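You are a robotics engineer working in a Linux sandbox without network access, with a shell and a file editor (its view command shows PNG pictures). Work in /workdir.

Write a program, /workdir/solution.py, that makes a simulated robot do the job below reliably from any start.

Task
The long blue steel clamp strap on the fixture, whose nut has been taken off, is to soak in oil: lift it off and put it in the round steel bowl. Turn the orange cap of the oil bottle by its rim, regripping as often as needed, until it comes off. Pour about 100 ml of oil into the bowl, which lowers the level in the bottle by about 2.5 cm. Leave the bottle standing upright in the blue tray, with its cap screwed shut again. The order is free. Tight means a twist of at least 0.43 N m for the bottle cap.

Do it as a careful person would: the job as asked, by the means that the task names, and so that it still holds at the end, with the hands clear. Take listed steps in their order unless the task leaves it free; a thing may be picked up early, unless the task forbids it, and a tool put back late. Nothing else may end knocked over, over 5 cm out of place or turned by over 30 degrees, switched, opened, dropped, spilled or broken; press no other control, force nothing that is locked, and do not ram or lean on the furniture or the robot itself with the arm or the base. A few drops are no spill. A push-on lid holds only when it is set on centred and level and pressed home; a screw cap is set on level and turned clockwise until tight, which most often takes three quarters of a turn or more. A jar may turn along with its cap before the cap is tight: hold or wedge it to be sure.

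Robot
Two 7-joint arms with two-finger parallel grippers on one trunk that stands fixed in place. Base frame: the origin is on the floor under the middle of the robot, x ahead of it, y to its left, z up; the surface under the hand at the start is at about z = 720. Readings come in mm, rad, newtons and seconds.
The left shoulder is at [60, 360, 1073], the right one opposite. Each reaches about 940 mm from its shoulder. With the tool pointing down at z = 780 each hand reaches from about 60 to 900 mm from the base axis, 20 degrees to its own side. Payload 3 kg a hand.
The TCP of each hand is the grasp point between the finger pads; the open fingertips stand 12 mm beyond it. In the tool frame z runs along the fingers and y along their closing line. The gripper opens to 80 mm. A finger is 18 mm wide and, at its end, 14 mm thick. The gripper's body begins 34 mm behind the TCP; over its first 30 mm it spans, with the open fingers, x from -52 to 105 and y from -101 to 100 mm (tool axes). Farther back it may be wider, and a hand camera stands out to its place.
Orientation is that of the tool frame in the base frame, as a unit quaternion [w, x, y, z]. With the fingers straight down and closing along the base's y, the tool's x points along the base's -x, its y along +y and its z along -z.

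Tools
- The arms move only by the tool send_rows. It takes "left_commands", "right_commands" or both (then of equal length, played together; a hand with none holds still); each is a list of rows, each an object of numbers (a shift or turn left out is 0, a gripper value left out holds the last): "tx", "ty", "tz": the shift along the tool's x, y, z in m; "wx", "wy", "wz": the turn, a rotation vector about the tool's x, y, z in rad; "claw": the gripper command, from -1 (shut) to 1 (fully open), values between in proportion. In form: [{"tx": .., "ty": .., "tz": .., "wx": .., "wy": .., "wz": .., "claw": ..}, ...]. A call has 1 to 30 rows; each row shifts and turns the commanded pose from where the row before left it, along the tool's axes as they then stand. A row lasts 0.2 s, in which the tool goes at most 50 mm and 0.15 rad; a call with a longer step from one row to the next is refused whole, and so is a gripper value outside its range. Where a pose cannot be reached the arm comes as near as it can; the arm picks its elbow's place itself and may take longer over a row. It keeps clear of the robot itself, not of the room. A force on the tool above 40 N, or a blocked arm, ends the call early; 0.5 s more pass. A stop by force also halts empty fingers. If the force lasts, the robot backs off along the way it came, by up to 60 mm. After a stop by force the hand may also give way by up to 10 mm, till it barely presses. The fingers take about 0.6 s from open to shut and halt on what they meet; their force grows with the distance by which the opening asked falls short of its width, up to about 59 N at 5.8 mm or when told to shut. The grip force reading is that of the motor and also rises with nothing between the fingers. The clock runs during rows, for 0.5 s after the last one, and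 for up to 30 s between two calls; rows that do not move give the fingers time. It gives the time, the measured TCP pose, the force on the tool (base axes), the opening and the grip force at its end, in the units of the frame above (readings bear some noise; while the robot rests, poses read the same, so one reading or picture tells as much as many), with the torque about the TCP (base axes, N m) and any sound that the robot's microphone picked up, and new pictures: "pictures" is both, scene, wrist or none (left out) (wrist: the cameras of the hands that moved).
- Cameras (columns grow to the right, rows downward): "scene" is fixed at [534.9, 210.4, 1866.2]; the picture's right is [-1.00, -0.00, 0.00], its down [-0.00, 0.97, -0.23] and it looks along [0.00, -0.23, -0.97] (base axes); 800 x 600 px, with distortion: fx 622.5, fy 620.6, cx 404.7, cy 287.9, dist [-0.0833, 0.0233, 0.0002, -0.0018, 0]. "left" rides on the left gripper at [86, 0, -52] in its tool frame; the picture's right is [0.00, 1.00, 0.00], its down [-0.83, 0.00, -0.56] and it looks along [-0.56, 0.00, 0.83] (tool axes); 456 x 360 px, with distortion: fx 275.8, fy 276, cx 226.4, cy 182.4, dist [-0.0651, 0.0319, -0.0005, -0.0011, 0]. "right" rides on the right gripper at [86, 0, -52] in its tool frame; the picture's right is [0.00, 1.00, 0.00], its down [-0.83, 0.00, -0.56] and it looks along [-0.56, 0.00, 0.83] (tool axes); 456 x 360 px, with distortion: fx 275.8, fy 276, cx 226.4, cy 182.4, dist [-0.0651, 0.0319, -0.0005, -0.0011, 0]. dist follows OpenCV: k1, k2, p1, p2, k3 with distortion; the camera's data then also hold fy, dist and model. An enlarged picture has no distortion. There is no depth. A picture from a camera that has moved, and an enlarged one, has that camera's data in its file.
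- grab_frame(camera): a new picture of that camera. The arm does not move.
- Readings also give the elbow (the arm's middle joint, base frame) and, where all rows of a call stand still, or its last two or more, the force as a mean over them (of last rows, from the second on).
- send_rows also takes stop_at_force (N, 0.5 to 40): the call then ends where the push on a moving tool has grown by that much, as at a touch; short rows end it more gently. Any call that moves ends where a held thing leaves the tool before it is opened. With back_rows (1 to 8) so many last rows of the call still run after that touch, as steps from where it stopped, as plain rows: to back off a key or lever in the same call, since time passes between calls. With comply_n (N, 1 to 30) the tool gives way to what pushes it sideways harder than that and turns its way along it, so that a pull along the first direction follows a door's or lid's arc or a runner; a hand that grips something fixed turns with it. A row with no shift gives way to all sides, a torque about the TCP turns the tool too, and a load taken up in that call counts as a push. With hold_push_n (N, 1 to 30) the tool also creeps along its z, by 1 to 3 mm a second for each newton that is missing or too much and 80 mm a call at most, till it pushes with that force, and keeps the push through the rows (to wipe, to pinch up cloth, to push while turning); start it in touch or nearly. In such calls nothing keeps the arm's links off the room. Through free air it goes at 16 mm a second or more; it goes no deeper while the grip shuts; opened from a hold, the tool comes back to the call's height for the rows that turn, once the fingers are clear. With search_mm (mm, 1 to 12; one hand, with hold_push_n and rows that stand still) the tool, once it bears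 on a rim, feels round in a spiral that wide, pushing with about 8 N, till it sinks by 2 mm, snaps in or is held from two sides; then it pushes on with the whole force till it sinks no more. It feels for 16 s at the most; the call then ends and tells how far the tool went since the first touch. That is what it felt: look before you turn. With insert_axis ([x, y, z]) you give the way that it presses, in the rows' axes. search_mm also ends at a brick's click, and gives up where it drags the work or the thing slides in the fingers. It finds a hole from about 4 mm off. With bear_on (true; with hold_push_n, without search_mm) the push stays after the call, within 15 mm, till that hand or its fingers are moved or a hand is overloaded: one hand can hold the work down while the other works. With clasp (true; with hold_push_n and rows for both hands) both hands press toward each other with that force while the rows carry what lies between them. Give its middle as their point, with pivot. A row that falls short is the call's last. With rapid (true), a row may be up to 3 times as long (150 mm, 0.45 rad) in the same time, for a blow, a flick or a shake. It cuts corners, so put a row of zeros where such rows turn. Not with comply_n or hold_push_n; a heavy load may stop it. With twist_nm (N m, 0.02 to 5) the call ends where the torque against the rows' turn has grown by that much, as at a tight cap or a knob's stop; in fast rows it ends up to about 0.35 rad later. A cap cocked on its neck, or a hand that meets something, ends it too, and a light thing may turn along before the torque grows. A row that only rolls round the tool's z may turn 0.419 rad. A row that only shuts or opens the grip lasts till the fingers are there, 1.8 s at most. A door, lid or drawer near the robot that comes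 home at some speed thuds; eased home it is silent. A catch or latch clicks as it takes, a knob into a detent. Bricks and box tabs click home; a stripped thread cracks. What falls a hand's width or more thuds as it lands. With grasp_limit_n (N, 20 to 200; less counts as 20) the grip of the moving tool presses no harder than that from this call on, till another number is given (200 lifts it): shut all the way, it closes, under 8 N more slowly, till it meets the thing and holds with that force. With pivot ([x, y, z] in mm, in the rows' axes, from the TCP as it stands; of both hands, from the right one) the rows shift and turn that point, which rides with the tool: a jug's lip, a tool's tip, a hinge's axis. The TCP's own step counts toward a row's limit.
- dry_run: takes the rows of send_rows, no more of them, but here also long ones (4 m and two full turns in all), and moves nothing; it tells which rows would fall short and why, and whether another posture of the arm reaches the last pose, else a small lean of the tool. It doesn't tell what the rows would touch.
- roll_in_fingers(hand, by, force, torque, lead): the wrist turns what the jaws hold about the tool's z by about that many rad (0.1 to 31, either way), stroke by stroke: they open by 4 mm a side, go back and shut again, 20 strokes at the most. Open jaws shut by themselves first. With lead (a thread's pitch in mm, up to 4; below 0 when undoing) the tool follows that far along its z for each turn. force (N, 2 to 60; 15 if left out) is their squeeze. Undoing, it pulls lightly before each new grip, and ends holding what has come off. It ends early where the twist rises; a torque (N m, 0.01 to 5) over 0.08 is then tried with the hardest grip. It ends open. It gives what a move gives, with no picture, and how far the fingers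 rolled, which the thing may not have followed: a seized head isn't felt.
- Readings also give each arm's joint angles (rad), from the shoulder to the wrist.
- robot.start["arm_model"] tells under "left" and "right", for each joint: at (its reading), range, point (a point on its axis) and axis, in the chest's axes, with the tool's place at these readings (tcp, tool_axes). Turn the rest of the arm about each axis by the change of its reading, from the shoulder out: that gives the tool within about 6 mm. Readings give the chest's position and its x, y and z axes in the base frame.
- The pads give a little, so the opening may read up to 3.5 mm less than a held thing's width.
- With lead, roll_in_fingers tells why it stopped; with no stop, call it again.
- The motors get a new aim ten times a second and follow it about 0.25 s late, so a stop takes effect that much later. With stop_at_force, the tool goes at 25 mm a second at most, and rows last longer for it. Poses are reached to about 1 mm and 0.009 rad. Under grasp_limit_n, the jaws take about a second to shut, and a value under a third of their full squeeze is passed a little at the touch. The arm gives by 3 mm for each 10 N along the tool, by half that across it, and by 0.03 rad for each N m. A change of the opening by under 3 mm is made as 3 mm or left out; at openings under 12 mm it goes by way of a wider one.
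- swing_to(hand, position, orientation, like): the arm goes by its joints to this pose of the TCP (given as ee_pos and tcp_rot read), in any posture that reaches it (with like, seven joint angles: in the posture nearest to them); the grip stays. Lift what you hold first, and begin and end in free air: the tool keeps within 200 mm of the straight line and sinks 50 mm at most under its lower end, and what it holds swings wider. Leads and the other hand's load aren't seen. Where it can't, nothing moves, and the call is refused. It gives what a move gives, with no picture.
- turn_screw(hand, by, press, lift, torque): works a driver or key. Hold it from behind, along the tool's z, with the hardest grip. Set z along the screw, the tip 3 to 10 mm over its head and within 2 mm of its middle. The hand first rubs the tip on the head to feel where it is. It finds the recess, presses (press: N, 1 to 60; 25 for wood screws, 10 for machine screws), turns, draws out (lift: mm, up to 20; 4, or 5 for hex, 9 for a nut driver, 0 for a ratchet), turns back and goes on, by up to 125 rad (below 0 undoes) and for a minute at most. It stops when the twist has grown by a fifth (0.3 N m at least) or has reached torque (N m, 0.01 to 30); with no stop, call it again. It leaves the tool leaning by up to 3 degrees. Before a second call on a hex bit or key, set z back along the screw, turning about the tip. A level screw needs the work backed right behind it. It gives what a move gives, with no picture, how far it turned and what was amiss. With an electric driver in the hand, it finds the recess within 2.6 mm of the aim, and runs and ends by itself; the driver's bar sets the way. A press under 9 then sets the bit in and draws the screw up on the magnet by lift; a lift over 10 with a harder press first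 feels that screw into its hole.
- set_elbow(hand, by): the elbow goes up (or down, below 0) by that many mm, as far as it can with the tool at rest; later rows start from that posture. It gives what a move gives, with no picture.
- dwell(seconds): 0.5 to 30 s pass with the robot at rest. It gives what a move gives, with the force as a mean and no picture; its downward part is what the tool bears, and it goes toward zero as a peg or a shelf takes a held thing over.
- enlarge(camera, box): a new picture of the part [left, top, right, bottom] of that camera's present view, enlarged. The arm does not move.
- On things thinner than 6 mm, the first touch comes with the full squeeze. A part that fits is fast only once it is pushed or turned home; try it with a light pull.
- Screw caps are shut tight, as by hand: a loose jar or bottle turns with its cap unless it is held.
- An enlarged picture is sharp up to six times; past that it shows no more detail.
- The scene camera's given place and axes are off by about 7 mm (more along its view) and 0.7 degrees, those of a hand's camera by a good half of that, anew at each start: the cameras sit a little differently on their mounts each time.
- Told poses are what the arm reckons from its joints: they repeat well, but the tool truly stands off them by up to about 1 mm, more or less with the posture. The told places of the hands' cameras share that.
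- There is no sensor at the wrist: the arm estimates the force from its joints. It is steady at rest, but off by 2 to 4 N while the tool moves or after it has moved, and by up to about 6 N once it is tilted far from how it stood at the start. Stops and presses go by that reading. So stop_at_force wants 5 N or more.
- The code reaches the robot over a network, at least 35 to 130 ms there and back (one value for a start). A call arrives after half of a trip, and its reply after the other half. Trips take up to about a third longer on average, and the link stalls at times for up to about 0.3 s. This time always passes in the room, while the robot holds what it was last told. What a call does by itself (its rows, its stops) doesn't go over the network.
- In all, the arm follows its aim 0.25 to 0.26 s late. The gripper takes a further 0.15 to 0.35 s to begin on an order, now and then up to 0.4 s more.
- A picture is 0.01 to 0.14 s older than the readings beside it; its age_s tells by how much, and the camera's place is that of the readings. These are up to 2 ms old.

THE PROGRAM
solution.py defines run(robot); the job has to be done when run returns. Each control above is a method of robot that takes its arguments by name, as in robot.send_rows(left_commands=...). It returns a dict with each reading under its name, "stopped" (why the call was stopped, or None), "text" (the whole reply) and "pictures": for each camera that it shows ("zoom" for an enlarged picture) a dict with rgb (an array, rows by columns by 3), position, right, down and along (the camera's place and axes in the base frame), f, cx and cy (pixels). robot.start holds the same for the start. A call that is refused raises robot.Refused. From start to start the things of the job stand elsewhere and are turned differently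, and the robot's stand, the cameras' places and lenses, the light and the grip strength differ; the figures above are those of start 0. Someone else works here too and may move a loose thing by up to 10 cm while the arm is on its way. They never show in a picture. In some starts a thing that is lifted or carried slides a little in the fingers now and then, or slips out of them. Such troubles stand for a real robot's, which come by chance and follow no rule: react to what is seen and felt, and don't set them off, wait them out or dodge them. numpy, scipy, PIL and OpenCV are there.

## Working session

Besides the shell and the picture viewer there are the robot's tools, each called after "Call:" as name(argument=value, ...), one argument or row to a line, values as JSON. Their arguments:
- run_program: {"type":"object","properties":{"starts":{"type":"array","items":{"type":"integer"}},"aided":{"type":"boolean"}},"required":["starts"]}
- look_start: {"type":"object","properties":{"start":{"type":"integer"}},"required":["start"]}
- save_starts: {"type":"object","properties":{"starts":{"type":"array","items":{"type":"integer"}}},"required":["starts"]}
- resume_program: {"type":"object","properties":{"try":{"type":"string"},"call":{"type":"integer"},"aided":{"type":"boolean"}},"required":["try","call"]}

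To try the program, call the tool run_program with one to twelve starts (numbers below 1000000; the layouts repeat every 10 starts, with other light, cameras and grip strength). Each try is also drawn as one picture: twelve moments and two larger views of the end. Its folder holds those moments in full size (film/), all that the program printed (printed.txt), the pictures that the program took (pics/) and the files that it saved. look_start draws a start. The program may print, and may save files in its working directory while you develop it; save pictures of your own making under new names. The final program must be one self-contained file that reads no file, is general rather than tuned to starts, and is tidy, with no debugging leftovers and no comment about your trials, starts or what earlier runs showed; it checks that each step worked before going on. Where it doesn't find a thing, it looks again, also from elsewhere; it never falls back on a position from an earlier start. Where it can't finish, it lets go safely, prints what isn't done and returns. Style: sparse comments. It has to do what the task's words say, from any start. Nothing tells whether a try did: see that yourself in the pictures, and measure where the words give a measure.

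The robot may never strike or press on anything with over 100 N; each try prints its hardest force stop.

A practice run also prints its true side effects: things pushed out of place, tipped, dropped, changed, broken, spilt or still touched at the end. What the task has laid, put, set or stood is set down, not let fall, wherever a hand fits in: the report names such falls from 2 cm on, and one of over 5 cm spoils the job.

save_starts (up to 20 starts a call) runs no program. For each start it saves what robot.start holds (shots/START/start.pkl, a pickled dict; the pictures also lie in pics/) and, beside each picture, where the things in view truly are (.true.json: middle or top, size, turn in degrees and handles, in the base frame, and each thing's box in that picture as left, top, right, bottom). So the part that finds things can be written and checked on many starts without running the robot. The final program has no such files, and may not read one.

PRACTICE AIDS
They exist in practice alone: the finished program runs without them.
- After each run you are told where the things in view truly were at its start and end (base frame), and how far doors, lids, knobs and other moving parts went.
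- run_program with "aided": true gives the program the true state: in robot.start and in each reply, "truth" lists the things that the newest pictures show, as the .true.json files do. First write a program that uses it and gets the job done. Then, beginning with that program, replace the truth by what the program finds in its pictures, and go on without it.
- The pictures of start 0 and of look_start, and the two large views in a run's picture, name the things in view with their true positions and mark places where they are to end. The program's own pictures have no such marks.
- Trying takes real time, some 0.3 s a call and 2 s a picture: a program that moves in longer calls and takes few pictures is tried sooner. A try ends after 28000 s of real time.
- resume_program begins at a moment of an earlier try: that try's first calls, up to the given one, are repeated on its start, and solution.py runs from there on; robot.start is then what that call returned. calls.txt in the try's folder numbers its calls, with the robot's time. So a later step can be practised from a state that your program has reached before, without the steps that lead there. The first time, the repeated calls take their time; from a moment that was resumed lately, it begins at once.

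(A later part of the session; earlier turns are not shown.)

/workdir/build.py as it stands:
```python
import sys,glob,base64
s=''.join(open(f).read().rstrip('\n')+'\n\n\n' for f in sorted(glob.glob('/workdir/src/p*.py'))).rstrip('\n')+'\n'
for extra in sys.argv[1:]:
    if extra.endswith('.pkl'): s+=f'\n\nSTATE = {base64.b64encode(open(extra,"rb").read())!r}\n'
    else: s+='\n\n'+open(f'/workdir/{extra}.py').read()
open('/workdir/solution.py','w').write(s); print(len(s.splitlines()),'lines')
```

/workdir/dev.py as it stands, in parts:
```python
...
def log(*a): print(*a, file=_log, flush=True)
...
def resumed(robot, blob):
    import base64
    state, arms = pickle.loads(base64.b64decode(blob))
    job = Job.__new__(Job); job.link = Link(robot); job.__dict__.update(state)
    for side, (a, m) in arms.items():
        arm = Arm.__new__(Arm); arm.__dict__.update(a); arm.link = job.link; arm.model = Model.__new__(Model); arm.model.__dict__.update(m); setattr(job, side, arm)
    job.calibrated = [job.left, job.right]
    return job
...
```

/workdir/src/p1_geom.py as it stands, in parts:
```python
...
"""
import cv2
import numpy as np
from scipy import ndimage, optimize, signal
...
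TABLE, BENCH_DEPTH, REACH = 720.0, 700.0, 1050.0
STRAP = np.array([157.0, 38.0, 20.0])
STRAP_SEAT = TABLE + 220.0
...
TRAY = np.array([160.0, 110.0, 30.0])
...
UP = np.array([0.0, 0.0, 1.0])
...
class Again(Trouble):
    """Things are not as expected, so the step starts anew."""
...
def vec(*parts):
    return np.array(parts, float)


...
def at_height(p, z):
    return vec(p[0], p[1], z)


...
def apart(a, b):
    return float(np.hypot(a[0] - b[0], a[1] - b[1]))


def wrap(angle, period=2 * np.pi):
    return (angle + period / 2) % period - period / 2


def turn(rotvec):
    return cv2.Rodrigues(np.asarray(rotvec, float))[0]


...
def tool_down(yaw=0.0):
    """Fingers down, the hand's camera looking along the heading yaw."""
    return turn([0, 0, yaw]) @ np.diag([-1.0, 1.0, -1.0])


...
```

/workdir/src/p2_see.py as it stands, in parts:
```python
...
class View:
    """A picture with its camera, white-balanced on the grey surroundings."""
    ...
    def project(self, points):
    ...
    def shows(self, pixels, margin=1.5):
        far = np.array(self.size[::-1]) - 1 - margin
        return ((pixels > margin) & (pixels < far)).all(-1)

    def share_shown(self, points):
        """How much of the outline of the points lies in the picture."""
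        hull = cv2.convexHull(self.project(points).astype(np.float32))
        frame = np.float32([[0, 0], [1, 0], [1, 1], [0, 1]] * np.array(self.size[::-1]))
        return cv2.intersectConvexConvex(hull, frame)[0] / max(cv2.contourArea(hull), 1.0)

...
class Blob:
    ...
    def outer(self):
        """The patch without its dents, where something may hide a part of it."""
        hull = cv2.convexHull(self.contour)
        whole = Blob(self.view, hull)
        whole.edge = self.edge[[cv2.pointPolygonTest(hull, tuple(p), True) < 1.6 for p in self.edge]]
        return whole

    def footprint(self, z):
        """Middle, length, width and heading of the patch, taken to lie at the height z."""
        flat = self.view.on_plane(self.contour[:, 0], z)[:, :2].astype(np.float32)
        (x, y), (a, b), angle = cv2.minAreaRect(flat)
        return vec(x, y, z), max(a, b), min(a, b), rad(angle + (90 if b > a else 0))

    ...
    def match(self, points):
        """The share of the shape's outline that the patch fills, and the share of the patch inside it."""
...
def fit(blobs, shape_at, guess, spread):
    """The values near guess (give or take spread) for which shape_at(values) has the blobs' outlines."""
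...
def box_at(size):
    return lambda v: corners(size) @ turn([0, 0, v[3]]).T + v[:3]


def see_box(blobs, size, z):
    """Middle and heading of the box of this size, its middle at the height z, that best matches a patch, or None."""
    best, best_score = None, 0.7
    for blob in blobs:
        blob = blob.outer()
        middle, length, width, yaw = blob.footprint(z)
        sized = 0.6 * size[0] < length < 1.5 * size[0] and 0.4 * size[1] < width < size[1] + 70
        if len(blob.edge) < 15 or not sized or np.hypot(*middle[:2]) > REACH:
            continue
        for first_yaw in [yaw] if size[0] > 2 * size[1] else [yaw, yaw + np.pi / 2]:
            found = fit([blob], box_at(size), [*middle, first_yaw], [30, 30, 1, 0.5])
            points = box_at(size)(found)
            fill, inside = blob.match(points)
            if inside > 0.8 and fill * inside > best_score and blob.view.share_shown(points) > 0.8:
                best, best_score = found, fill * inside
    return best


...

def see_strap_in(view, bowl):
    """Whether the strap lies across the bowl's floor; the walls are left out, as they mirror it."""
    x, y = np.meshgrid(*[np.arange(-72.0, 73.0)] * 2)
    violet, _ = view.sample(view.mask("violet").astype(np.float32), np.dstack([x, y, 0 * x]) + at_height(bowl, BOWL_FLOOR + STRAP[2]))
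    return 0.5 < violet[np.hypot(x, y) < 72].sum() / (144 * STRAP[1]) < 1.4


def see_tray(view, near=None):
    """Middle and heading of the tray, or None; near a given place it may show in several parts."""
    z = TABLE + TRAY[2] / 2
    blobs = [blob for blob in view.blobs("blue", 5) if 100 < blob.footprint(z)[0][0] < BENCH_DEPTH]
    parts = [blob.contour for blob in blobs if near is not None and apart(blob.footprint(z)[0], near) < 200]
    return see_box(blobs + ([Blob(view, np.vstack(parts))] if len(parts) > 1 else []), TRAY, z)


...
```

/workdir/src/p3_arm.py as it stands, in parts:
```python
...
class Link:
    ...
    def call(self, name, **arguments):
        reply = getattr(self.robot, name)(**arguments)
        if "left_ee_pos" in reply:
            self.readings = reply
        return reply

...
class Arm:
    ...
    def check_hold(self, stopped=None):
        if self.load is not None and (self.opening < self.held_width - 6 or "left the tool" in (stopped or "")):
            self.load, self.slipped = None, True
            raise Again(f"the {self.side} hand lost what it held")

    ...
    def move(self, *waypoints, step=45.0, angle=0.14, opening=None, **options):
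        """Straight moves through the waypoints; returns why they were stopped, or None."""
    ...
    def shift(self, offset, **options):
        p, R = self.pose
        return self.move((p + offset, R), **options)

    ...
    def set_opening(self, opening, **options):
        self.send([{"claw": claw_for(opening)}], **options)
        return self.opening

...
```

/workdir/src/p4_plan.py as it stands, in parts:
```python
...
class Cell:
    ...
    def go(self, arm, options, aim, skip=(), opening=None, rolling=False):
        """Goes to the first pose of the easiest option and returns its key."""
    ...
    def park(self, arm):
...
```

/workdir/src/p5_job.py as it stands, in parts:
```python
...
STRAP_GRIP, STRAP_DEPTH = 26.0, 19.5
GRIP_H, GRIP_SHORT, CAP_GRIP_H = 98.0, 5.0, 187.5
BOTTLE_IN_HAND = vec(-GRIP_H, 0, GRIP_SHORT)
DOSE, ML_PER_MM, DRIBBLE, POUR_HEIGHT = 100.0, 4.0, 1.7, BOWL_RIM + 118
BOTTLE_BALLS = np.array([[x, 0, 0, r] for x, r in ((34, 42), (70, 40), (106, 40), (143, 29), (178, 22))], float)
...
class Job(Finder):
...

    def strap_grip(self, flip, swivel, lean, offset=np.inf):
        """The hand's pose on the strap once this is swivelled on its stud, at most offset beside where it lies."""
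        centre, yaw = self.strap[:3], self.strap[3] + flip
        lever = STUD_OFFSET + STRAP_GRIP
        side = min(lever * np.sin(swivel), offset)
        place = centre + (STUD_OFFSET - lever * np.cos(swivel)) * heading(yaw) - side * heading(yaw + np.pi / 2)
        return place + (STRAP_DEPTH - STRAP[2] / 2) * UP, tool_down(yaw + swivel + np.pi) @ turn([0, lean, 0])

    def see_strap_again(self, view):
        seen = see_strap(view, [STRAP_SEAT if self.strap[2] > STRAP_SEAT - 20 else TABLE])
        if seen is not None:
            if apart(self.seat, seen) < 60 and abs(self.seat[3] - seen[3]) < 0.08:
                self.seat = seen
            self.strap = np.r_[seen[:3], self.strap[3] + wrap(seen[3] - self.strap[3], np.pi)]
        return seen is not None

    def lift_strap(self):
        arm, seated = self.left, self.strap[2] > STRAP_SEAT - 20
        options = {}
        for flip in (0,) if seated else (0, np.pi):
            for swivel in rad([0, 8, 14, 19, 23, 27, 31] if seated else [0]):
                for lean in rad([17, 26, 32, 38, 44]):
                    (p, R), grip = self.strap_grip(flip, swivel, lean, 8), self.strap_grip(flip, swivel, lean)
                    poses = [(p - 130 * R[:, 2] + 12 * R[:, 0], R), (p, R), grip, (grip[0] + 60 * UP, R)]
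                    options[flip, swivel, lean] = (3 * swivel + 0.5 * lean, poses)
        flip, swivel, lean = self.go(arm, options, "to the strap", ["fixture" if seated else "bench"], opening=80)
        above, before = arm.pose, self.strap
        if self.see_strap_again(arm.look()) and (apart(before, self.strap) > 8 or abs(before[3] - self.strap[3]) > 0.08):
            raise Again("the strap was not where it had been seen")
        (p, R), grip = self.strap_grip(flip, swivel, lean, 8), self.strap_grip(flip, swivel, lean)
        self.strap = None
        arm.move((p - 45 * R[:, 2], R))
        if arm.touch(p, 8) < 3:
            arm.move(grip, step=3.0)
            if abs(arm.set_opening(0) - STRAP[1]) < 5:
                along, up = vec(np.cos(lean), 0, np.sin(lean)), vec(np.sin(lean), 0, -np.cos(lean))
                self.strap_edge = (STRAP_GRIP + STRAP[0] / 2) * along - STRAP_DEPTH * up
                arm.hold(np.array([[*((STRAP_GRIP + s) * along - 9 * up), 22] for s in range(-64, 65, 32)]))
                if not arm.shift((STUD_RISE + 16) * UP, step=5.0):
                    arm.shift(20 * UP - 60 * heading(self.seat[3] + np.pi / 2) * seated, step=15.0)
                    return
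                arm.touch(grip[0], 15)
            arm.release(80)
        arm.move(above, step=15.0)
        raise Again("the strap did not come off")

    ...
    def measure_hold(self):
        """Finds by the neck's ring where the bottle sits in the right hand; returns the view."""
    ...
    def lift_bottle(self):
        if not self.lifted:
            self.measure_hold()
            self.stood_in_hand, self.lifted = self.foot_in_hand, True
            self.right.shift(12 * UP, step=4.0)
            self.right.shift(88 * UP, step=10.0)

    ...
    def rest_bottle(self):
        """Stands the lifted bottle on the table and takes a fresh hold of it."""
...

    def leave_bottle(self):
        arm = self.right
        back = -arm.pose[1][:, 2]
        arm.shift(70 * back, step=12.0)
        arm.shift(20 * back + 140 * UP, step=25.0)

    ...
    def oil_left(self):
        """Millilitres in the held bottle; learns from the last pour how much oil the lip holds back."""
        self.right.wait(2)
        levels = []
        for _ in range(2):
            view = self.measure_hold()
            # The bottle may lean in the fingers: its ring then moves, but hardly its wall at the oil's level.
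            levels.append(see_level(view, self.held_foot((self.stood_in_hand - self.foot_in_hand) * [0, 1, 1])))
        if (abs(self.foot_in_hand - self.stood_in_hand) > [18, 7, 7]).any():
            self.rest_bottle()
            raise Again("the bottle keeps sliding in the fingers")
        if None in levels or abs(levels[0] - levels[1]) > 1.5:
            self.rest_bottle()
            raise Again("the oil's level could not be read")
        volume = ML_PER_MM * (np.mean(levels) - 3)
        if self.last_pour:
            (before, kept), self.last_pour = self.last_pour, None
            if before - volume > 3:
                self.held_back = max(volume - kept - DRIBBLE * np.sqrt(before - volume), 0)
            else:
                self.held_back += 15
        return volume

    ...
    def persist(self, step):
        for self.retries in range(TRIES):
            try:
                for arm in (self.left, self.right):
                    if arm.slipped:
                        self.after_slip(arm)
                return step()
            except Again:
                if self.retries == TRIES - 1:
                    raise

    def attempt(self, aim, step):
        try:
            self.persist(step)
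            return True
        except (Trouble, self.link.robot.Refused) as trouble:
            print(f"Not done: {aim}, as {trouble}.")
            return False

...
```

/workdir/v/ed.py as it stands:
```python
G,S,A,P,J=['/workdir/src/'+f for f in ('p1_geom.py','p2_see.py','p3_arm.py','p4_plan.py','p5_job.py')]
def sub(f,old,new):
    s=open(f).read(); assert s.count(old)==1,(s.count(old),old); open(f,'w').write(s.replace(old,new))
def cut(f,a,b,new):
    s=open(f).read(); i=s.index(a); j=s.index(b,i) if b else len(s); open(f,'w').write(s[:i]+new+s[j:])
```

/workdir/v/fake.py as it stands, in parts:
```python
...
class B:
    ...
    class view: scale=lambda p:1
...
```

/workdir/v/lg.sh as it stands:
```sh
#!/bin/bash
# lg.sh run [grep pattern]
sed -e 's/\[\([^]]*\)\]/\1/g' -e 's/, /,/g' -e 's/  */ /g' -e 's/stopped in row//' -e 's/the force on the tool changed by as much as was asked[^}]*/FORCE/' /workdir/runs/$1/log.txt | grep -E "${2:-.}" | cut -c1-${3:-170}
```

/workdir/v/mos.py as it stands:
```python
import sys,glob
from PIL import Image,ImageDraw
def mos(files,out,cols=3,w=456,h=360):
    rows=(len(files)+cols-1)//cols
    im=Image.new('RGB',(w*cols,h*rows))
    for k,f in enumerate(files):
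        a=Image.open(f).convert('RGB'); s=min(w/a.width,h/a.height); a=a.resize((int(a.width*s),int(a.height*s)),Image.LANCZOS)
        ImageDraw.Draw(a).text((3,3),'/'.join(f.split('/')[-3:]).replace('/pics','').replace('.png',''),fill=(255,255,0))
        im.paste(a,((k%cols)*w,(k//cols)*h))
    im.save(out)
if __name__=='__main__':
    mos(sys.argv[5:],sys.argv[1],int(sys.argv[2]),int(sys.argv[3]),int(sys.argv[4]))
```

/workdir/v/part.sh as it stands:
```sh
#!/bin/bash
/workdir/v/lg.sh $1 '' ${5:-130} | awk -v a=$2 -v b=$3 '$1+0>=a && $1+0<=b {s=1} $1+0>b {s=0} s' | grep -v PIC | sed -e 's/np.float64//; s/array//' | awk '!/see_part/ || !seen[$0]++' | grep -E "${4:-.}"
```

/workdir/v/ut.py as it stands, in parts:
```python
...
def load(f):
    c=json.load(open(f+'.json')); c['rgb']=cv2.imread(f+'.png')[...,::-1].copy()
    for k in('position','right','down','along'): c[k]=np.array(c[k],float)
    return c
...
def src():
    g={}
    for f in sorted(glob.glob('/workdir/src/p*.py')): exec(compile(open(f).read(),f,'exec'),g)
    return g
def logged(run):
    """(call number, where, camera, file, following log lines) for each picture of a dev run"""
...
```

```bash
cd /workdir && python3 - <<'E'
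import sys; sys.path.insert(0,'v')
from ed import *
cut(S,'def see_box','def see_strap_in','''def see_box(blobs, sizes, floor):
    """Middle and heading of the box of one of these sizes that best matches a patch, or None."""
    best, best_score = None, 0.7
    for blob, size in itertools.product([blob.outer() for blob in blobs], sizes):
        middle, length, width, yaw = blob.footprint(floor + size[2] / 2)
        sized = 0.6 * size[0] < length < 1.5 * size[0] and 0.4 * size[1] < width < size[1] + 70
        if len(blob.edge) < 15 or not sized or np.hypot(*middle[:2]) > REACH:
            continue
        for first_yaw in [yaw] if size[0] > 2 * size[1] else [yaw, yaw + np.pi / 2]:
            found = fit([blob], box_at(size), [*middle, first_yaw], [30, 30, 1, 0.5])
            points = box_at(size)(found)
            fill, inside = blob.match(points)
            if inside > 0.8 and fill * inside > best_score and blob.view.share_shown(points) > 0.8:
                best, best_score = found, fill * inside
    return best


def see_strap(view, floors=(STRAP_SEAT,)):
    """Middle and heading of the strap on its seat, or on the table, flat or on its edge; or None."""
    blobs = view.blobs("violet", 5)
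    for floor in floors:
        found = see_box(blobs, [STRAP] if floor == STRAP_SEAT else [STRAP, STRAP[[0, 2, 1]]], floor)
        if found is not None and (floor == TABLE or found[0] > BENCH_DEPTH):
            return np.r_[found[:3], wrap(found[3] + np.pi / 2, np.pi) - np.pi / 2]
    return None


''')
sub(S,"if len(parts) > 1 else []), TRAY, z)","if len(parts) > 1 else []), [TRAY], TABLE)")
sub(G,"import cv2\n","import itertools\n\nimport cv2\n")
sub(J,"        return place + (STRAP_DEPTH - STRAP[2] / 2) * UP, tool_down(yaw + swivel + np.pi) @ turn([0, lean, 0])","        return at_height(place, self.strap_floor() + STRAP_DEPTH), tool_down(yaw + swivel + np.pi) @ turn([0, lean, 0])")
sub(J,"    def strap_grip(","""    def strap_floor(self):
        return STRAP_SEAT if self.strap[2] > STRAP_SEAT - 20 else TABLE

    def strap_grip(""")
sub(J,"[STRAP_SEAT if self.strap[2] > STRAP_SEAT - 20 else TABLE]","[self.strap_floor()]")
sub(J,"arm, seated = self.left, self.strap[2] > STRAP_SEAT - 20","arm, seated = self.left, self.strap_floor() == STRAP_SEAT")
sub(J,"if abs(arm.set_opening(0) - STRAP[1]) < 5:","if abs(arm.set_opening(0) - STRAP[1:]).min() < 5:")
sub(S,"return 0.5 < violet","return 0.35 < violet")
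E
python3 - <<'E'
import sys; sys.path.insert(0,'/workdir/v')
from ut import *
from mos import mos
g=src(); globals().update(g); np.set_printoptions(precision=1,suppress=True,linewidth=200)
fs=[]
for run,t in (('022_start60',(587,104)),('022_start63',(422,56)),('022_start65',(516,136)),('022_start62',(542,201)),('022_start66',(520,76))):
    out=[]
    for n,w,c,f,ls in logged(run):
        if n>30 and any('see_strap ' in l for l in ls):
            v=View(load(f)); r=see_strap(v,(STRAP_SEAT,TABLE)); px=v.project(vec(*t,735))
            if v.shows(px,30):
                out.append(c[0]+(':-' if r is None else ':%.0f/z%.0f'%(apart(r,t),r[2])))
                if r is None: fs.append(f+'.png')
    print(run,*out)
mos(fs[:9],'/tmp/m.png',3)
E
```

```text
022_start60 s:7/z739 l:6/z739 l:7/z738 r:- l:-
022_start63 s:21/z739 l:3/z739 l:2/z739 s:20/z739 l:3/z739 l:8/z739 l:1/z739 l:2/z738 l:-
022_start65 s:5/z739 l:6/z739 l:4/z739 l:5/z739 l:-
022_start62 s:10/z730 l:6/z729 l:2/z729 s:15/z730 l:3/z730 l:4/z729
022_start66 s:- l:2/z730 l:2/z729 l:4/z729
```

View /tmp/m.png

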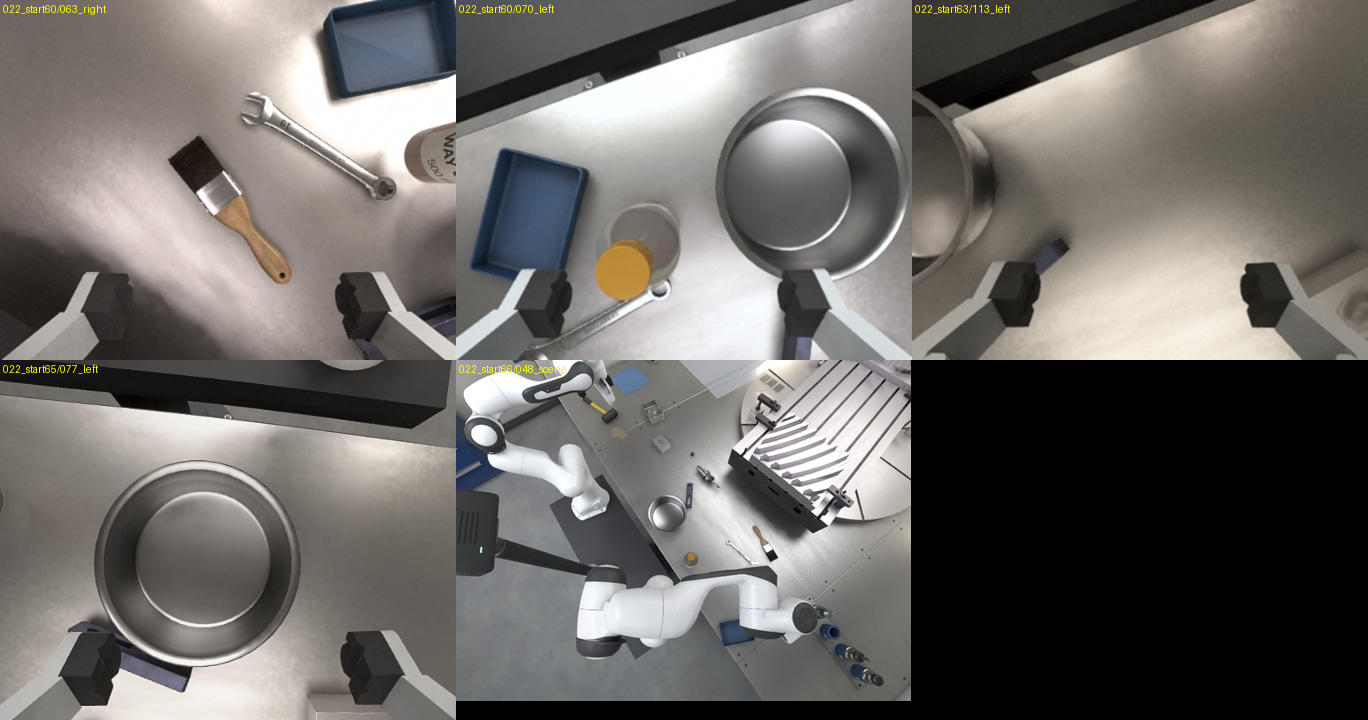

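```bash
cd /workdir && grep '!!' runs/022_start65/log.txt | head -3; ls runs/022_start65/*.pkl; cat > e1.py <<'E'
def run(robot):
    job = resumed(robot, STATE)
    job.strap, job.left.slipped = None, True
    job.attempt("strap", job.soak_strap)
    job.park(job.left)
E
python3 build.py dev runs/022_start65/state_18_soak_strap.pkl e1
```

```text
!! DROPPED at [ 482.8  168.2 1022.3]
!! 30 Again the left hand lost what it held
!! 73 Trouble the strap was not found
runs/022_start65/state_0_survey.pkl
runs/022_start65/state_18_soak_strap.pkl
runs/022_start65/state_73_empty_left_hand.pkl
1583 lines
```

Call:
resume_program(
  try="022_start65",
  call=30,
  aided=true,
)

```text
start 65: the program ran to its end; ended at 131 s after 31 calls; force stops 0; side effects: strap fl was dropped, not set down; long stop strap was let fall 26 cm into its place; picture: runs/023_start65/film.png
truly, at the start (base frame, mm): long stop strap middle [839.0, 20.0, 950.0], turned -79.0 degrees; rinse bowl middle [388.0, 211.0, 760.0], turned 25.0 degrees; way oil bottle middle [346.0, -95.0, 814.0], turned 155.0 degrees; nut tray top [407.0, -336.0, 724.0], turned 22.0 degrees; bottle cap middle [346.0, -95.0, 903.0], turned 155.0 degrees; hardware tray middle [407.0, -336.0, 735.0], turned 22.0 degrees; spanner middle [560.0, -180.0, 725.0], turned -78.0 degrees
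truly, at the end (base frame, mm): long stop strap middle [516.0, 136.0, 739.0], turned -105.0 degrees; rinse bowl middle [388.0, 211.0, 760.0], turned 25.0 degrees; way oil bottle middle [346.0, -95.0, 814.0], turned 155.0 degrees; nut tray top [407.0, -336.0, 724.0], turned 22.0 degrees
Not done: strap, as the left arm has no free way to the strap.
```

```bash
cd /workdir && v/part.sh 023_start65 5 40 . 120| sed 's/soak_strap>//'
```

```text
5 77 park>go send l 373.0,575.0,1150.8 o 79.9 F -1,-5,-1 
 see_strap 521. 135.2 739. -105.6
7 82 look_at>go send l 512.1,138.5,914.5 o 79.9 F 0,-2,0 
 see_strap 517.2 136.4 738.2 -104.8
!! 8 NoWay the left arm has no free way to the strap
9 85 look_at>go send l 499.5,135.9,938.8 o 79.9 F 1,-2,1 
 see_strap 517. 136.2 738.3 -104.8
!! 10 NoWay the left arm has no free way to the strap
11 91 look_at>go send l 500.1,159.5,977.4 o 79.9 F 2,-1,0 
 see_strap 517.5 136.8 738.6 -104.9
!! 12 NoWay the left arm has no free way to the strap
13 95 look_at>go send l 508.2,140.8,914.8 o 79.9 F 0,-1,0 
 see_strap 517.2 136.1 738.1 -104.8
!! 14 NoWay the left arm has no free way to the strap
15 99 look_at>go send l 500.7,135.3,938.8 o 79.9 F 1,-2,0 
 see_strap 517.4 135.8 738.3 -104.8
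!! 16 NoWay the left arm has no free way to the strap
17 103 look_at>go send l 500.4,159.4,976.9 o 79.9 F 1,-3,-2 
 see_strap 518. 136.7 738.7 -105. 
!! 18 NoWay the left arm has no free way to the strap
19 107 look_at>go send l 509.1,140.5,914.5 o 79.9 F 0,-2,0 
 see_strap 517.1 136. 738.1 -104.9
!! 20 NoWay the left arm has no free way to the strap
21 110 look_at>go send l 499.8,135.6,939.6 o 79.9 F 0,-2,0 
 see_strap 517.2 136. 738.4 -104.8
!! 22 NoWay the left arm has no free way to the strap
23 114 look_at>go send l 500.3,159.2,976.5 o 79.9 F 0,-2,0 
 see_strap 517.2 136.7 738.6 -105. 
!! 24 NoWay the left arm has no free way to the strap
25 118 look_at>go send l 508.3,140.6,915.9 o 79.9 F 0,-2,1 
 see_strap 517.1 136.1 738.1 -104.8
!! 26 NoWay the left arm has no free way to the strap
27 121 look_at>go send l 500.0,135.1,938.2 o 79.9 F 1,-1,0 
 see_strap 517.2 136. 738.3 -104.8
!! 28 NoWay the left arm has no free way to the strap
29 126 look_at>go send l 500.9,159.5,977.0 o 79.9 F -2,-2,-1 
 see_strap 517.1 136.7 738.7 -104.9
!! 30 NoWay the left arm has no free way to the strap
31 131 park>go send l 374.2,575.1,1152.1 o 79.9 F 0,-1,0 
```

```bash
cd /workdir && grep '!!' runs/022_start60/log.txt | head -3; python3 build.py dev runs/022_start60/state_18_soak_strap.pkl e1
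```

```text
!! DROPPED at [ 605.3  132.2 1020.9]
!! 30 Again the left hand lost what it held
!! 71 Trouble the strap was not found
1583 lines
```

Call:
resume_program(
  try="022_start60",
  call=30,
  aided=true,
)

```text
start 60: the program ran to its end; ended at 134 s after 29 calls; force stops 0; side effects: none; picture: runs/024_start60/film.png
truly, at the start (base frame, mm): long stop strap middle [839.0, 120.0, 950.0], turned -79.0 degrees; rinse bowl middle [426.0, 147.0, 760.0], turned 173.0 degrees; way oil bottle middle [404.0, -33.0, 814.0], turned 90.0 degrees; nut tray top [340.0, -175.0, 724.0], turned -34.0 degrees; bottle cap middle [404.0, -33.0, 903.0], turned 90.0 degrees; front left clamp stud middle [845.0, 88.0, 948.0], turned -79.0 degrees; spanner middle [503.0, -150.0, 725.0], turned -78.0 degrees
truly, at the end (base frame, mm): long stop strap middle [405.0, 153.0, 743.0], turned 160.0 degrees; rinse bowl middle [410.0, 156.0, 760.0], turned 178.0 degrees; way oil bottle middle [404.0, -33.0, 814.0], turned 90.0 degrees; nut tray top [340.0, -175.0, 724.0], turned -34.0 degrees
```

```bash
cd /workdir && v/part.sh 024_start60 5 40 . 120| sed 's/soak_strap>//' | head -50
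```

```text
5 71 park>go send l 373.6,574.9,1149.4 o 80.0 F 0,0,-1 
 see_strap 585.1 97.6 739. -24.4
7 75 look_at>go send l 577.3,101.4,916.3 o 80.0 F 0,0,0 
 TRUE tray 340,-175,735 -34.0 0
 see_strap 588.8 102.5 738.8 -25.4
9 78 lift_strap>go send l 653.6,72.1,861.2 o 80.0 F -1,1,-1 
 see_strap 585.3 104.9 738.9 -25.2
11 80 lift_strap send l 627.1,85.9,780.3 o 80.0 F 0,0,0 
12 83 lift_strap send l 610.1,93.5,739.5 o 80.0 F 0,0,-1 
 TRUE tool 712,145,750 -175.0 93
13 84 lift_strap send l 608.5,94.2,740.2 o 80.0 F 0,0,0 
 TRUE tool 712,142,748 180.0 99
14 85 lift_strap send l 608.3,94.1,740.3 o 19.8 F -2,1,2 
15 88 lift_strap send l 608.7,93.7,797.7 o 19.8 F 0,-1,-9 
 TRUE strap 588,104,797 155.0 90
16 89 lift_strap send l 608.9,93.7,817.7 o 19.8 F 0,-1,-9 
 TRUE strap 588,104,816 155.0 90
17 103 lower_strap>go send l 440.2,133.8,917.9 o 19.8 F 0,-1,-8 
 TRUE strap 424,147,906 140.0 90
 rate_bowl ((408.,158.,801.),(0.54))
!! 18 Again the bowl had been moved
19 112 lower_strap>go send l 427.2,151.4,916.9 o 19.8 F 1,-1,-8 
 TRUE strap 408,158,905 160.0 90
 rate_bowl ((406.,153.,801.),(0.55))
21 114 lower_strap send l 423.2,146.4,872.4 o 19.8 F 0,-1,-9 
 TRUE strap 404,154,861 160.0 90
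22 119 lower_strap send l 426.0,146.3,786.2 o 19.8 F 0,0,-10 {'stopped': " 24 (left hand): FORCE} 
 TRUE strap 407,153,775 160.0 90
23 120 lower_strap send l 426.0,146.4,786.3 o 20.0 F 0,0,-8 
24 124 lower_strap send l 425.1,145.2,770.2 o 20.0 F 2,0,-4 
 TRUE strap 404,153,762 160.0 90
25 126 lower_strap send l 424.8,145.5,770.0 o 62.1 F 1,0,0 
 TRUE strap 405,153,743 160.0 90
26 128 lower_strap send l 421.8,147.0,936.0 o 62.1 F 1,0,-1 
27 130 strap_in_bowl>measure_bowl>look_at>go send l 447.8,151.1,1018.5 o 62.1 F 0,0,0 
 rate_bowl ((410.,155.,801.),(0.88))
 see_strap_in True
29 134 park>go send l 372.0,575.1,1148.3 o 62.1 F 0,-2,-1 
```

```bash
cd /workdir; sed -i 's/job.link = Link(robot); job.__dict__.update(state)/job.link = Link(robot); job.retries = 0; job.__dict__.update(state)/; s/arm = Arm.__new__(Arm); arm.__dict__/arm = Arm.__new__(Arm); arm.slipped = False; arm.__dict__/' dev.py; ls runs/018_start1005/*.pkl; cat > e1.py <<'E'
def run(robot):
    job = resumed(robot, STATE)
    arm = job.left
    arm.shift(-25 * UP, step=10.0)
    job.link.call("send_rows", left_commands=[{"claw": 0.3}])
    job.link.call("send_rows", left_commands=[{"claw": -1}])
    try: arm.check_hold()
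    except Again: pass
    _vb = Job.measure_bowl
    def drop(self, view_of):
        Job.measure_bowl = _vb
        p = vec(520, -20, TABLE + 60)
        self.go(arm, {0: (0, [(p + 100 * UP, tool_down(0.5)), (p, tool_down(0.5))])}, "x", ["bench"])
        arm.move((p, tool_down(0.5)))
        job.link.call("send_rows", left_commands=[{"claw": 0.3}])
        log("!! DROPPED")
        arm.set_opening(0)
    Job.measure_bowl = drop
    for step in (job.pour, job.close_bottle, job.empty_left_hand, job.put_away, job.empty_right_hand):
        job.attempt(step.__name__, step)
E
python3 build.py dev runs/018_start1005/state_57_pour.pkl e1
```

```text
runs/018_start1005/state_0_survey.pkl
runs/018_start1005/state_109_empty_left_hand.pkl
runs/018_start1005/state_109_put_away.pkl
runs/018_start1005/state_127_empty_right_hand.pkl
runs/018_start1005/state_127_lambda.pkl
runs/018_start1005/state_18_soak_strap.pkl
runs/018_start1005/state_38_empty_left_hand.pkl
runs/018_start1005/state_38_open_bottle.pkl
runs/018_start1005/state_56_pour.pkl
runs/018_start1005/state_83_close_bottle.pklTraceback (most recent call last):
  File "/workdir/build.py", line 4, in <module>
    if extra.endswith('.pkl'): s+=f'\n\nSTATE = {base64.b64encode(open(extra,"rb").read())!r}\n'
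                                                                  ~~~~^^^^^^^^^^^^
FileNotFoundError: [Errno 2] No such file or directory: 'runs/018_start1005/state_57_pour.pkl'
```

Call:
resume_program(
  try="018_start1005",
  call=57,
  aided=true,
)

```text
start 1005: the program ran to its end; ended at 226 s after 45 calls; force stops 0; side effects: way oil tipped; spilled 170 ml or g; way oil is still touched; something was spilt; picture: runs/025_start1005/film.png
truly, at the start (base frame, mm): long stop strap middle [839.0, 20.0, 950.0], turned -79.0 degrees; rinse bowl middle [388.0, 211.0, 760.0], turned 25.0 degrees; way oil bottle middle [346.0, -95.0, 814.0], turned 155.0 degrees; nut tray top [407.0, -336.0, 724.0], turned 22.0 degrees; front left clamp stud middle [845.0, -12.0, 948.0], turned -79.0 degrees; bottle cap middle [346.0, -95.0, 903.0], turned 155.0 degrees; ball-nose milling tool middle [675.0, 54.0, 750.0], turned 8.0 degrees
truly, at the end (base frame, mm): long stop strap middle [386.0, 210.0, 734.0], turned -140.0 degrees; rinse bowl middle [388.0, 211.0, 760.0], turned 25.0 degrees; way oil bottle middle [378.0, -575.0, 1145.0], turned -90.0 degrees; nut tray top [407.0, -336.0, 724.0], turned 22.0 degrees
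Not done: strap, as the strap was not seen from close by.
```

```bash
cd /workdir && v/lg.sh 025_start1005 '!!|TRUE cap|see_cap|see_level|see_ring|see_part|fetch|roll|after_slip' 140 | grep -v PIC | head -80
```

```text
 TRUE cap 438,260,1020 -25.0 12
1 143 after_slip send l 436.9,260.6,1025.0 o 79.9 F 0,1,1 {'heard': 'thud'} 
 TRUE cap 428,267,749 -30.0 37
2 146 after_slip dwel r 347.3,-99.3,818.0 o 71.7 F 2,-5,1 
3 148 after_slip send l 430.9,277.0,1103.4 o 79.9 F 0,-1,0 
4 150 after_slip send l 430.3,277.1,1163.3 o 79.9 F 1,0,0 
!! 8 Again the strap was not seen from close by
!! 12 NoWay the left arm has no free way to the strap
!! 14 NoWay the left arm has no free way to the strap
!! 16 NoWay the left arm has no free way to the strap
!! 18 NoWay the left arm has no free way to the strap
!! 20 Again the strap was not seen from close by
!! 24 Again the strap was not seen from close by
!! 36 NoWay the left arm has no free way to the strap
!! 38 NoWay the left arm has no free way to the strap
!! 40 NoWay the left arm has no free way to the strap
!! 42 NoWay the left arm has no free way to the strap
!! 44 Again the strap was not seen from close by
```

```bash
cd /workdir && python3 build.py dev runs/018_start1005/state_56_pour.pkl e1 && sed -n 54,58p runs/018_start1005/calls.txt && v/part.sh 018_start1005 54 57 . 100
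```

```text
1598 lines
54 132.8 s send_rows
55 134.6 s send_rows
56 134.6 s grab_frame
57 141.9 s send_rows
58 144.0 s send_rows
54 133 open_bottle>unscrew send l 346.3,-94.5,927.8 o 34.3 F 0,0,-1 
55 135 open_bottle>unscrew send l 346.3,-94.3,972.4 o 34.3 F 0,-1,0 
 see_held_ring 345.1 -93.1 889.1
57 142 pour>measure_bowl>view_bowl>look_at>go send l 437.3,261.1,1024.9 o 34.3 F 1,-1,0 
```

Call:
resume_program(
  try="018_start1005",
  call=56,
  aided=true,
)

```text
start 1005: the program ran to its end; ended at 422 s after 125 calls; force stops 0; side effects: none; picture: runs/026_start1005/film.png
truly, at the start (base frame, mm): long stop strap middle [839.0, 20.0, 950.0], turned -79.0 degrees; rinse bowl middle [388.0, 211.0, 760.0], turned 25.0 degrees; way oil bottle middle [346.0, -95.0, 814.0], turned 155.0 degrees; nut tray top [407.0, -336.0, 724.0], turned 22.0 degrees; front left clamp stud middle [845.0, -12.0, 948.0], turned -79.0 degrees; bottle cap middle [346.0, -95.0, 903.0], turned 155.0 degrees; ball-nose milling tool middle [675.0, 54.0, 750.0], turned 8.0 degrees
truly, at the end (base frame, mm): rinse bowl middle [388.0, 211.0, 760.0], turned 25.0 degrees; way oil bottle middle [408.0, -340.0, 818.0], turned 138.0 degrees; nut tray top [407.0, -336.0, 724.0], turned 22.0 degrees; bottle cap middle [408.0, -340.0, 907.0], turned -12.0 degrees; hardware tray middle [407.0, -336.0, 735.0], turned 22.0 degrees; spanner middle [560.0, -180.0, 725.0], turned -78.0 degrees; chip brush middle [700.0, -200.0, 728.0], turned -98.0 degrees
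```

```bash
cd /workdir && v/lg.sh 026_start1005 '!!|TRUE cap|see_cap|see_level|see_ring|see_part|fetch|roll|after_slip' 140 | grep -v PIC | head -80
```

```text
 TRUE cap 346,-95,968 124.0 1
 TRUE cap 347,-95,944 124.0 1
 TRUE cap 346,-95,907 123.0 0
!! 3 Again the left hand lost what it held
4 141 after_slip send l 346.7,-94.5,948.1 o 79.6 F 0,-1,0 
5 144 after_slip dwel r 347.2,-99.3,818.0 o 71.7 F 1,-6,0 
6 146 after_slip send l 346.5,-94.4,1028.0 o 79.6 F 0,0,2 
7 147 after_slip send l 346.4,-94.5,1087.9 o 79.6 F 0,0,0 
8 151 after_slip>look_at>go send l 384.1,-115.7,1020.6 o 79.6 F 0,0,1 
 see_cap_on True
 see_cap 346.8 -96.4 911.9
15 169 pour>unscrew>roll_cap roll l 347.6,-92.5,914.1 o 35.0 F -1,1,0 {'stopped': 'it has come off its thread and is still held','fingers ro
 TRUE cap 347,-96,913 -144.0 0
 TRUE cap 347,-96,925 -144.0 0
 TRUE cap 347,-96,970 -144.0 0
 TRUE cap 517,-22,878 171.0 0
 TRUE cap 516,-22,778 171.0 0
 TRUE cap 517,-22,728 171.0 0
!! DROPPED
!! 23 Again the left hand lost what it held
24 184 after_slip send l 519.9,-20.1,779.5 o 79.9 F -1,0,0 
25 186 after_slip dwel r 347.2,-99.2,817.9 o 71.7 F 1,-4,-2 
26 189 after_slip send l 519.9,-19.7,859.7 o 79.9 F 0,0,0 
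27 190 after_slip send l 519.3,-19.9,919.6 o 79.9 F 0,-1,0 
28 193 after_slip>look_at>go send l 384.5,-116.2,1041.0 o 79.9 F 0,1,1 
 see_cap_on False
 see_level 94.1624742568967
 see_level 94.17788379215511
 see_level 77.35252125355254
 see_level 77.37522752792515
 see_level 67.30403944496726
 see_level 67.22933556284319
66 273 close_bottle>fetch_cap>park>go send r 374.0,-574.6,1150.4 o 79.9 F -2,0,-1 
67 276 close_bottle>fetch_cap>park>go send l 373.0,575.4,1149.7 o 79.9 F 1,0,1 
 see_cap None
69 279 close_bottle>fetch_cap>search>look_at>go send r 396.9,-178.6,1128.6 o 79.9 F 2,-3,1 
 see_cap None
71 282 close_bottle>fetch_cap>search>park>go send r 373.1,-574.7,1150.1 o 79.9 F 0,2,0 
72 286 close_bottle>fetch_cap>search>look_at>go send l 387.2,-12.2,1128.4 o 79.9 F 0,0,1 
 see_cap 516.8 -22. 735.9
74 292 close_bottle>fetch_cap>go send l 517.1,-21.3,826.1 o 55.8 F 1,1,1 
 see_cap 517. -22.2 735.4
76 293 close_bottle>fetch_cap>go send l 516.3,-22.7,825.0 o 55.8 F 1,0,0 
 see_cap 516.7 -22.2 735.5
78 294 close_bottle>fetch_cap send l 517.4,-22.1,771.0 o 55.8 F 1,0,0 
79 297 close_bottle>fetch_cap send l 516.4,-22.4,733.8 o 55.8 F 1,-1,2 
80 299 close_bottle>fetch_cap send l 516.4,-22.3,733.8 o 34.7 F 1,-1,2 
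81 301 close_bottle>fetch_cap send l 516.6,-21.6,823.7 o 34.7 F 0,1,-1 
 TRUE cap 517,-22,818 171.0 0
82 308 close_bottle>fetch_cap>park>go send l 447.7,391.3,1091.3 o 34.7 F 0,-1,-1 
 TRUE cap 447,391,1086 -63.0 0
83 311 close_bottle>fetch_cap>park>go send l 373.4,574.1,1149.9 o 34.7 F 0,0,0 
 TRUE cap 373,574,1145 -9.0 0
 see_ring 345.6 -95.6 890.5
 see_ring 345.1 -95.8 890.3
 TRUE cap 346,-97,956 -84.0 0
 see_part 347. -97.3 963.2
 TRUE cap 345,-97,931 -84.0 1
 TRUE cap 345,-97,907 -84.0 0
96 363 close_bottle>seat_cap>roll_cap roll l 344.9,-97.1,909.5 o 54.1 F 0,0,0 {'stopped': 'the twist at the wrist rose to the torque asked f
 TRUE cap 345,-97,904 16.0 0
 see_cap_gap 4.800000000000002
 see_cap 345.2 -97.7 910.8
104 385 close_bottle>roll_cap roll l 344.7,-96.9,907.6 o 53.7 F -1,0,0 {'stopped': 'the twist at the wrist rose to the torque asked for','fi
 see_cap_gap 4.600000000000001
 TRUE cap 345,-98,915 3.0 0
 TRUE cap 345,-97,1004 3.0 0
 TRUE cap 418,-322,1010 -12.0 0
 TRUE cap 407,-340,955 -12.0 0
 TRUE cap 408,-341,908 -12.0 0
 see_cap 407. -340.9 914.9
```

```bash
cd /workdir; cat runs/0*/log.txt | grep -o "'heard': '[^']*'" | sort | uniq -c; python3 - <<'E'
import sys; sys.path.insert(0,'v')
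from ed import *
sub(J,'''        if (abs(self.foot_in_hand - self.stood_in_hand) > [18, 7, 7]).any():
            self.rest_bottle()
            raise Again("the bottle keeps sliding in the fingers")
''','''        self.check_slide()
''')
sub(J,'''    def leave_bottle(self):
''','''    def check_slide(self):
        if (abs(self.foot_in_hand - self.stood_in_hand) > SLIDE_LIMITS).any():
            self.rest_bottle()
            raise Again("the bottle keeps sliding in the fingers")

    def leave_bottle(self):
''')
sub(J,'''        self.measure_hold()
        arm, (q, Q) = self.right, self.left.pose
''','''        self.measure_hold()
        self.check_slide()
        arm, (q, Q) = self.right, self.left.pose
''')
sub(J,"BOTTLE_IN_HAND = vec(-GRIP_H, 0, GRIP_SHORT)\n","BOTTLE_IN_HAND, SLIDE_LIMITS = vec(-GRIP_H, 0, GRIP_SHORT), vec(18, 7, 7)\n")
sub(J,'''        for arm in (self.left, self.right):
            self.attempt(f"taking the {arm.side} hand clear", lambda: self.park(arm))
''','''        for arm in (self.left, self.right):
            if arm.load is None:
                self.attempt(f"taking the {arm.side} hand clear", lambda: self.park(arm))
''')
E
grep -l "'heard'" runs/0*/log.txt | while read f; do grep -H "'heard'" $f | grep -v thud | cut -c1-200; done | head; sed -n 1,200p src/p5_job.py | sed -n 108,215p
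```

```text
     10 'heard': 'thud'
            self.park(self.right)
            self.park(self.left)
            scene = View(self.link.picture("scene"))
            for find in (self.find_bottle, self.find_bowl, self.find_tray):
                find(scene)
            self.seat = self.strap = self.search("strap", see_strap, FIXTURE_SPOTS, FIXTURE_SPOTS[0], scene, 250)
        for arm, other in ((self.right, self.left), (self.left, self.right)):
            if arm not in self.calibrated:
                self.park(other)
                self.calibrate(arm)
        self.measure_bowl(lambda: self.look_at(self.left, self.bowl, 330))


class Job(Finder):
    def __init__(self, robot):
        super().__init__(robot)
        self.foot_in_hand = self.stood_in_hand = BOTTLE_IN_HAND
        self.neck_bias = np.zeros(3)
        self.lifted = False
        self.strap_edge = self.home = self.full = self.last_pour = None
        self.taken = []
        self.held_back, self.reseats_left = 41.0, 3

    # ---- the strap

    def strap_floor(self):
        return STRAP_SEAT if self.strap[2] > STRAP_SEAT - 20 else TABLE

    def strap_grip(self, flip, swivel, lean, offset=np.inf):
        """The hand's pose on the strap once this is swivelled on its stud, at most offset beside where it lies."""
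        centre, yaw = self.strap[:3], self.strap[3] + flip
        lever = STUD_OFFSET + STRAP_GRIP
        side = min(lever * np.sin(swivel), offset)
        place = centre + (STUD_OFFSET - lever * np.cos(swivel)) * heading(yaw) - side * heading(yaw + np.pi / 2)
        return at_height(place, self.strap_floor() + STRAP_DEPTH), tool_down(yaw + swivel + np.pi) @ turn([0, lean, 0])

    def see_strap_again(self, view):
        seen = see_strap(view, [self.strap_floor()])
        if seen is not None:
            if apart(self.seat, seen) < 60 and abs(self.seat[3] - seen[3]) < 0.08:
                self.seat = seen
            self.strap = np.r_[seen[:3], self.strap[3] + wrap(seen[3] - self.strap[3], np.pi)]
        return seen is not None

    def lift_strap(self):
        arm, seated = self.left, self.strap_floor() == STRAP_SEAT
        options = {}
        for flip in (0,) if seated else (0, np.pi):
            for swivel in rad([0, 8, 14, 19, 23, 27, 31] if seated else [0]):
                for lean in rad([17, 26, 32, 38, 44]):
                    (p, R), grip = self.strap_grip(flip, swivel, lean, 8), self.strap_grip(flip, swivel, lean)
                    poses = [(p - 130 * R[:, 2] + 12 * R[:, 0], R), (p, R), grip, (grip[0] + 60 * UP, R)]
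                    options[flip, swivel, lean] = (3 * swivel + 0.5 * lean, poses)
        flip, swivel, lean = self.go(arm, options, "to the strap", ["fixture" if seated else "bench"], opening=80)
        above, before = arm.pose, self.strap
        if self.see_strap_again(arm.look()) and (apart(before, self.strap) > 8 or abs(before[3] - self.strap[3]) > 0.08):
            raise Again("the strap was not where it had been seen")
        (p, R), grip = self.strap_grip(flip, swivel, lean, 8), self.strap_grip(flip, swivel, lean)
        self.strap = None
        arm.move((p - 45 * R[:, 2], R))
        if arm.touch(p, 8) < 3:
            arm.move(grip, step=3.0)
            if abs(arm.set_opening(0) - STRAP[1:]).min() < 5:
                along, up = vec(np.cos(lean), 0, np.sin(lean)), vec(np.sin(lean), 0, -np.cos(lean))
                self.strap_edge = (STRAP_GRIP + STRAP[0] / 2) * along - STRAP_DEPTH * up
                arm.hold(np.array([[*((STRAP_GRIP + s) * along - 9 * up), 22] for s in range(-64, 65, 32)]))
                if not arm.shift((STUD_RISE + 16) * UP, step=5.0):
                    arm.shift(20 * UP - 60 * heading(self.seat[3] + np.pi / 2) * seated, step=15.0)
                    return
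                arm.touch(grip[0], 15)
            arm.release(80)
        arm.move(above, step=15.0)
        raise Again("the strap did not come off")

    def lower_strap(self):
        """The hand is wider than the bowl, so the strap's end goes down first and the strap swings in the fingers."""
        arm, edge = self.left, self.strap_edge

        def least_drop(lean):
            return BOWL_RIM + 2 + 28 * np.sin(lean) - 34 * np.cos(lean) - BOWL_FLOOR

        def stage(yaw, first_lean, last_lean, share):
            first = max((turn([0, first_lean, 0]) @ edge)[2], least_drop(first_lean))
            drop = first + share * (least_drop(last_lean) - first)
            out = 66 + 10 * share - np.sqrt(edge @ edge - drop ** 2)
            R = tool_down(yaw) @ turn([0, first_lean + share * (last_lean - first_lean), 0])
            return at_height(self.bowl, BOWL_FLOOR + drop) - out * heading(yaw), R

        options = {}
        for yaw in AROUND:
            for leans in rad([(0, 0), (9, 0), (18, 0), (26, 0), (18, 8), (26, 14)]):
                p, R = stage(yaw, *leans, 0)
                poses = [(p + 130 * UP, R), (p, R), stage(yaw, *leans, 1)]
```

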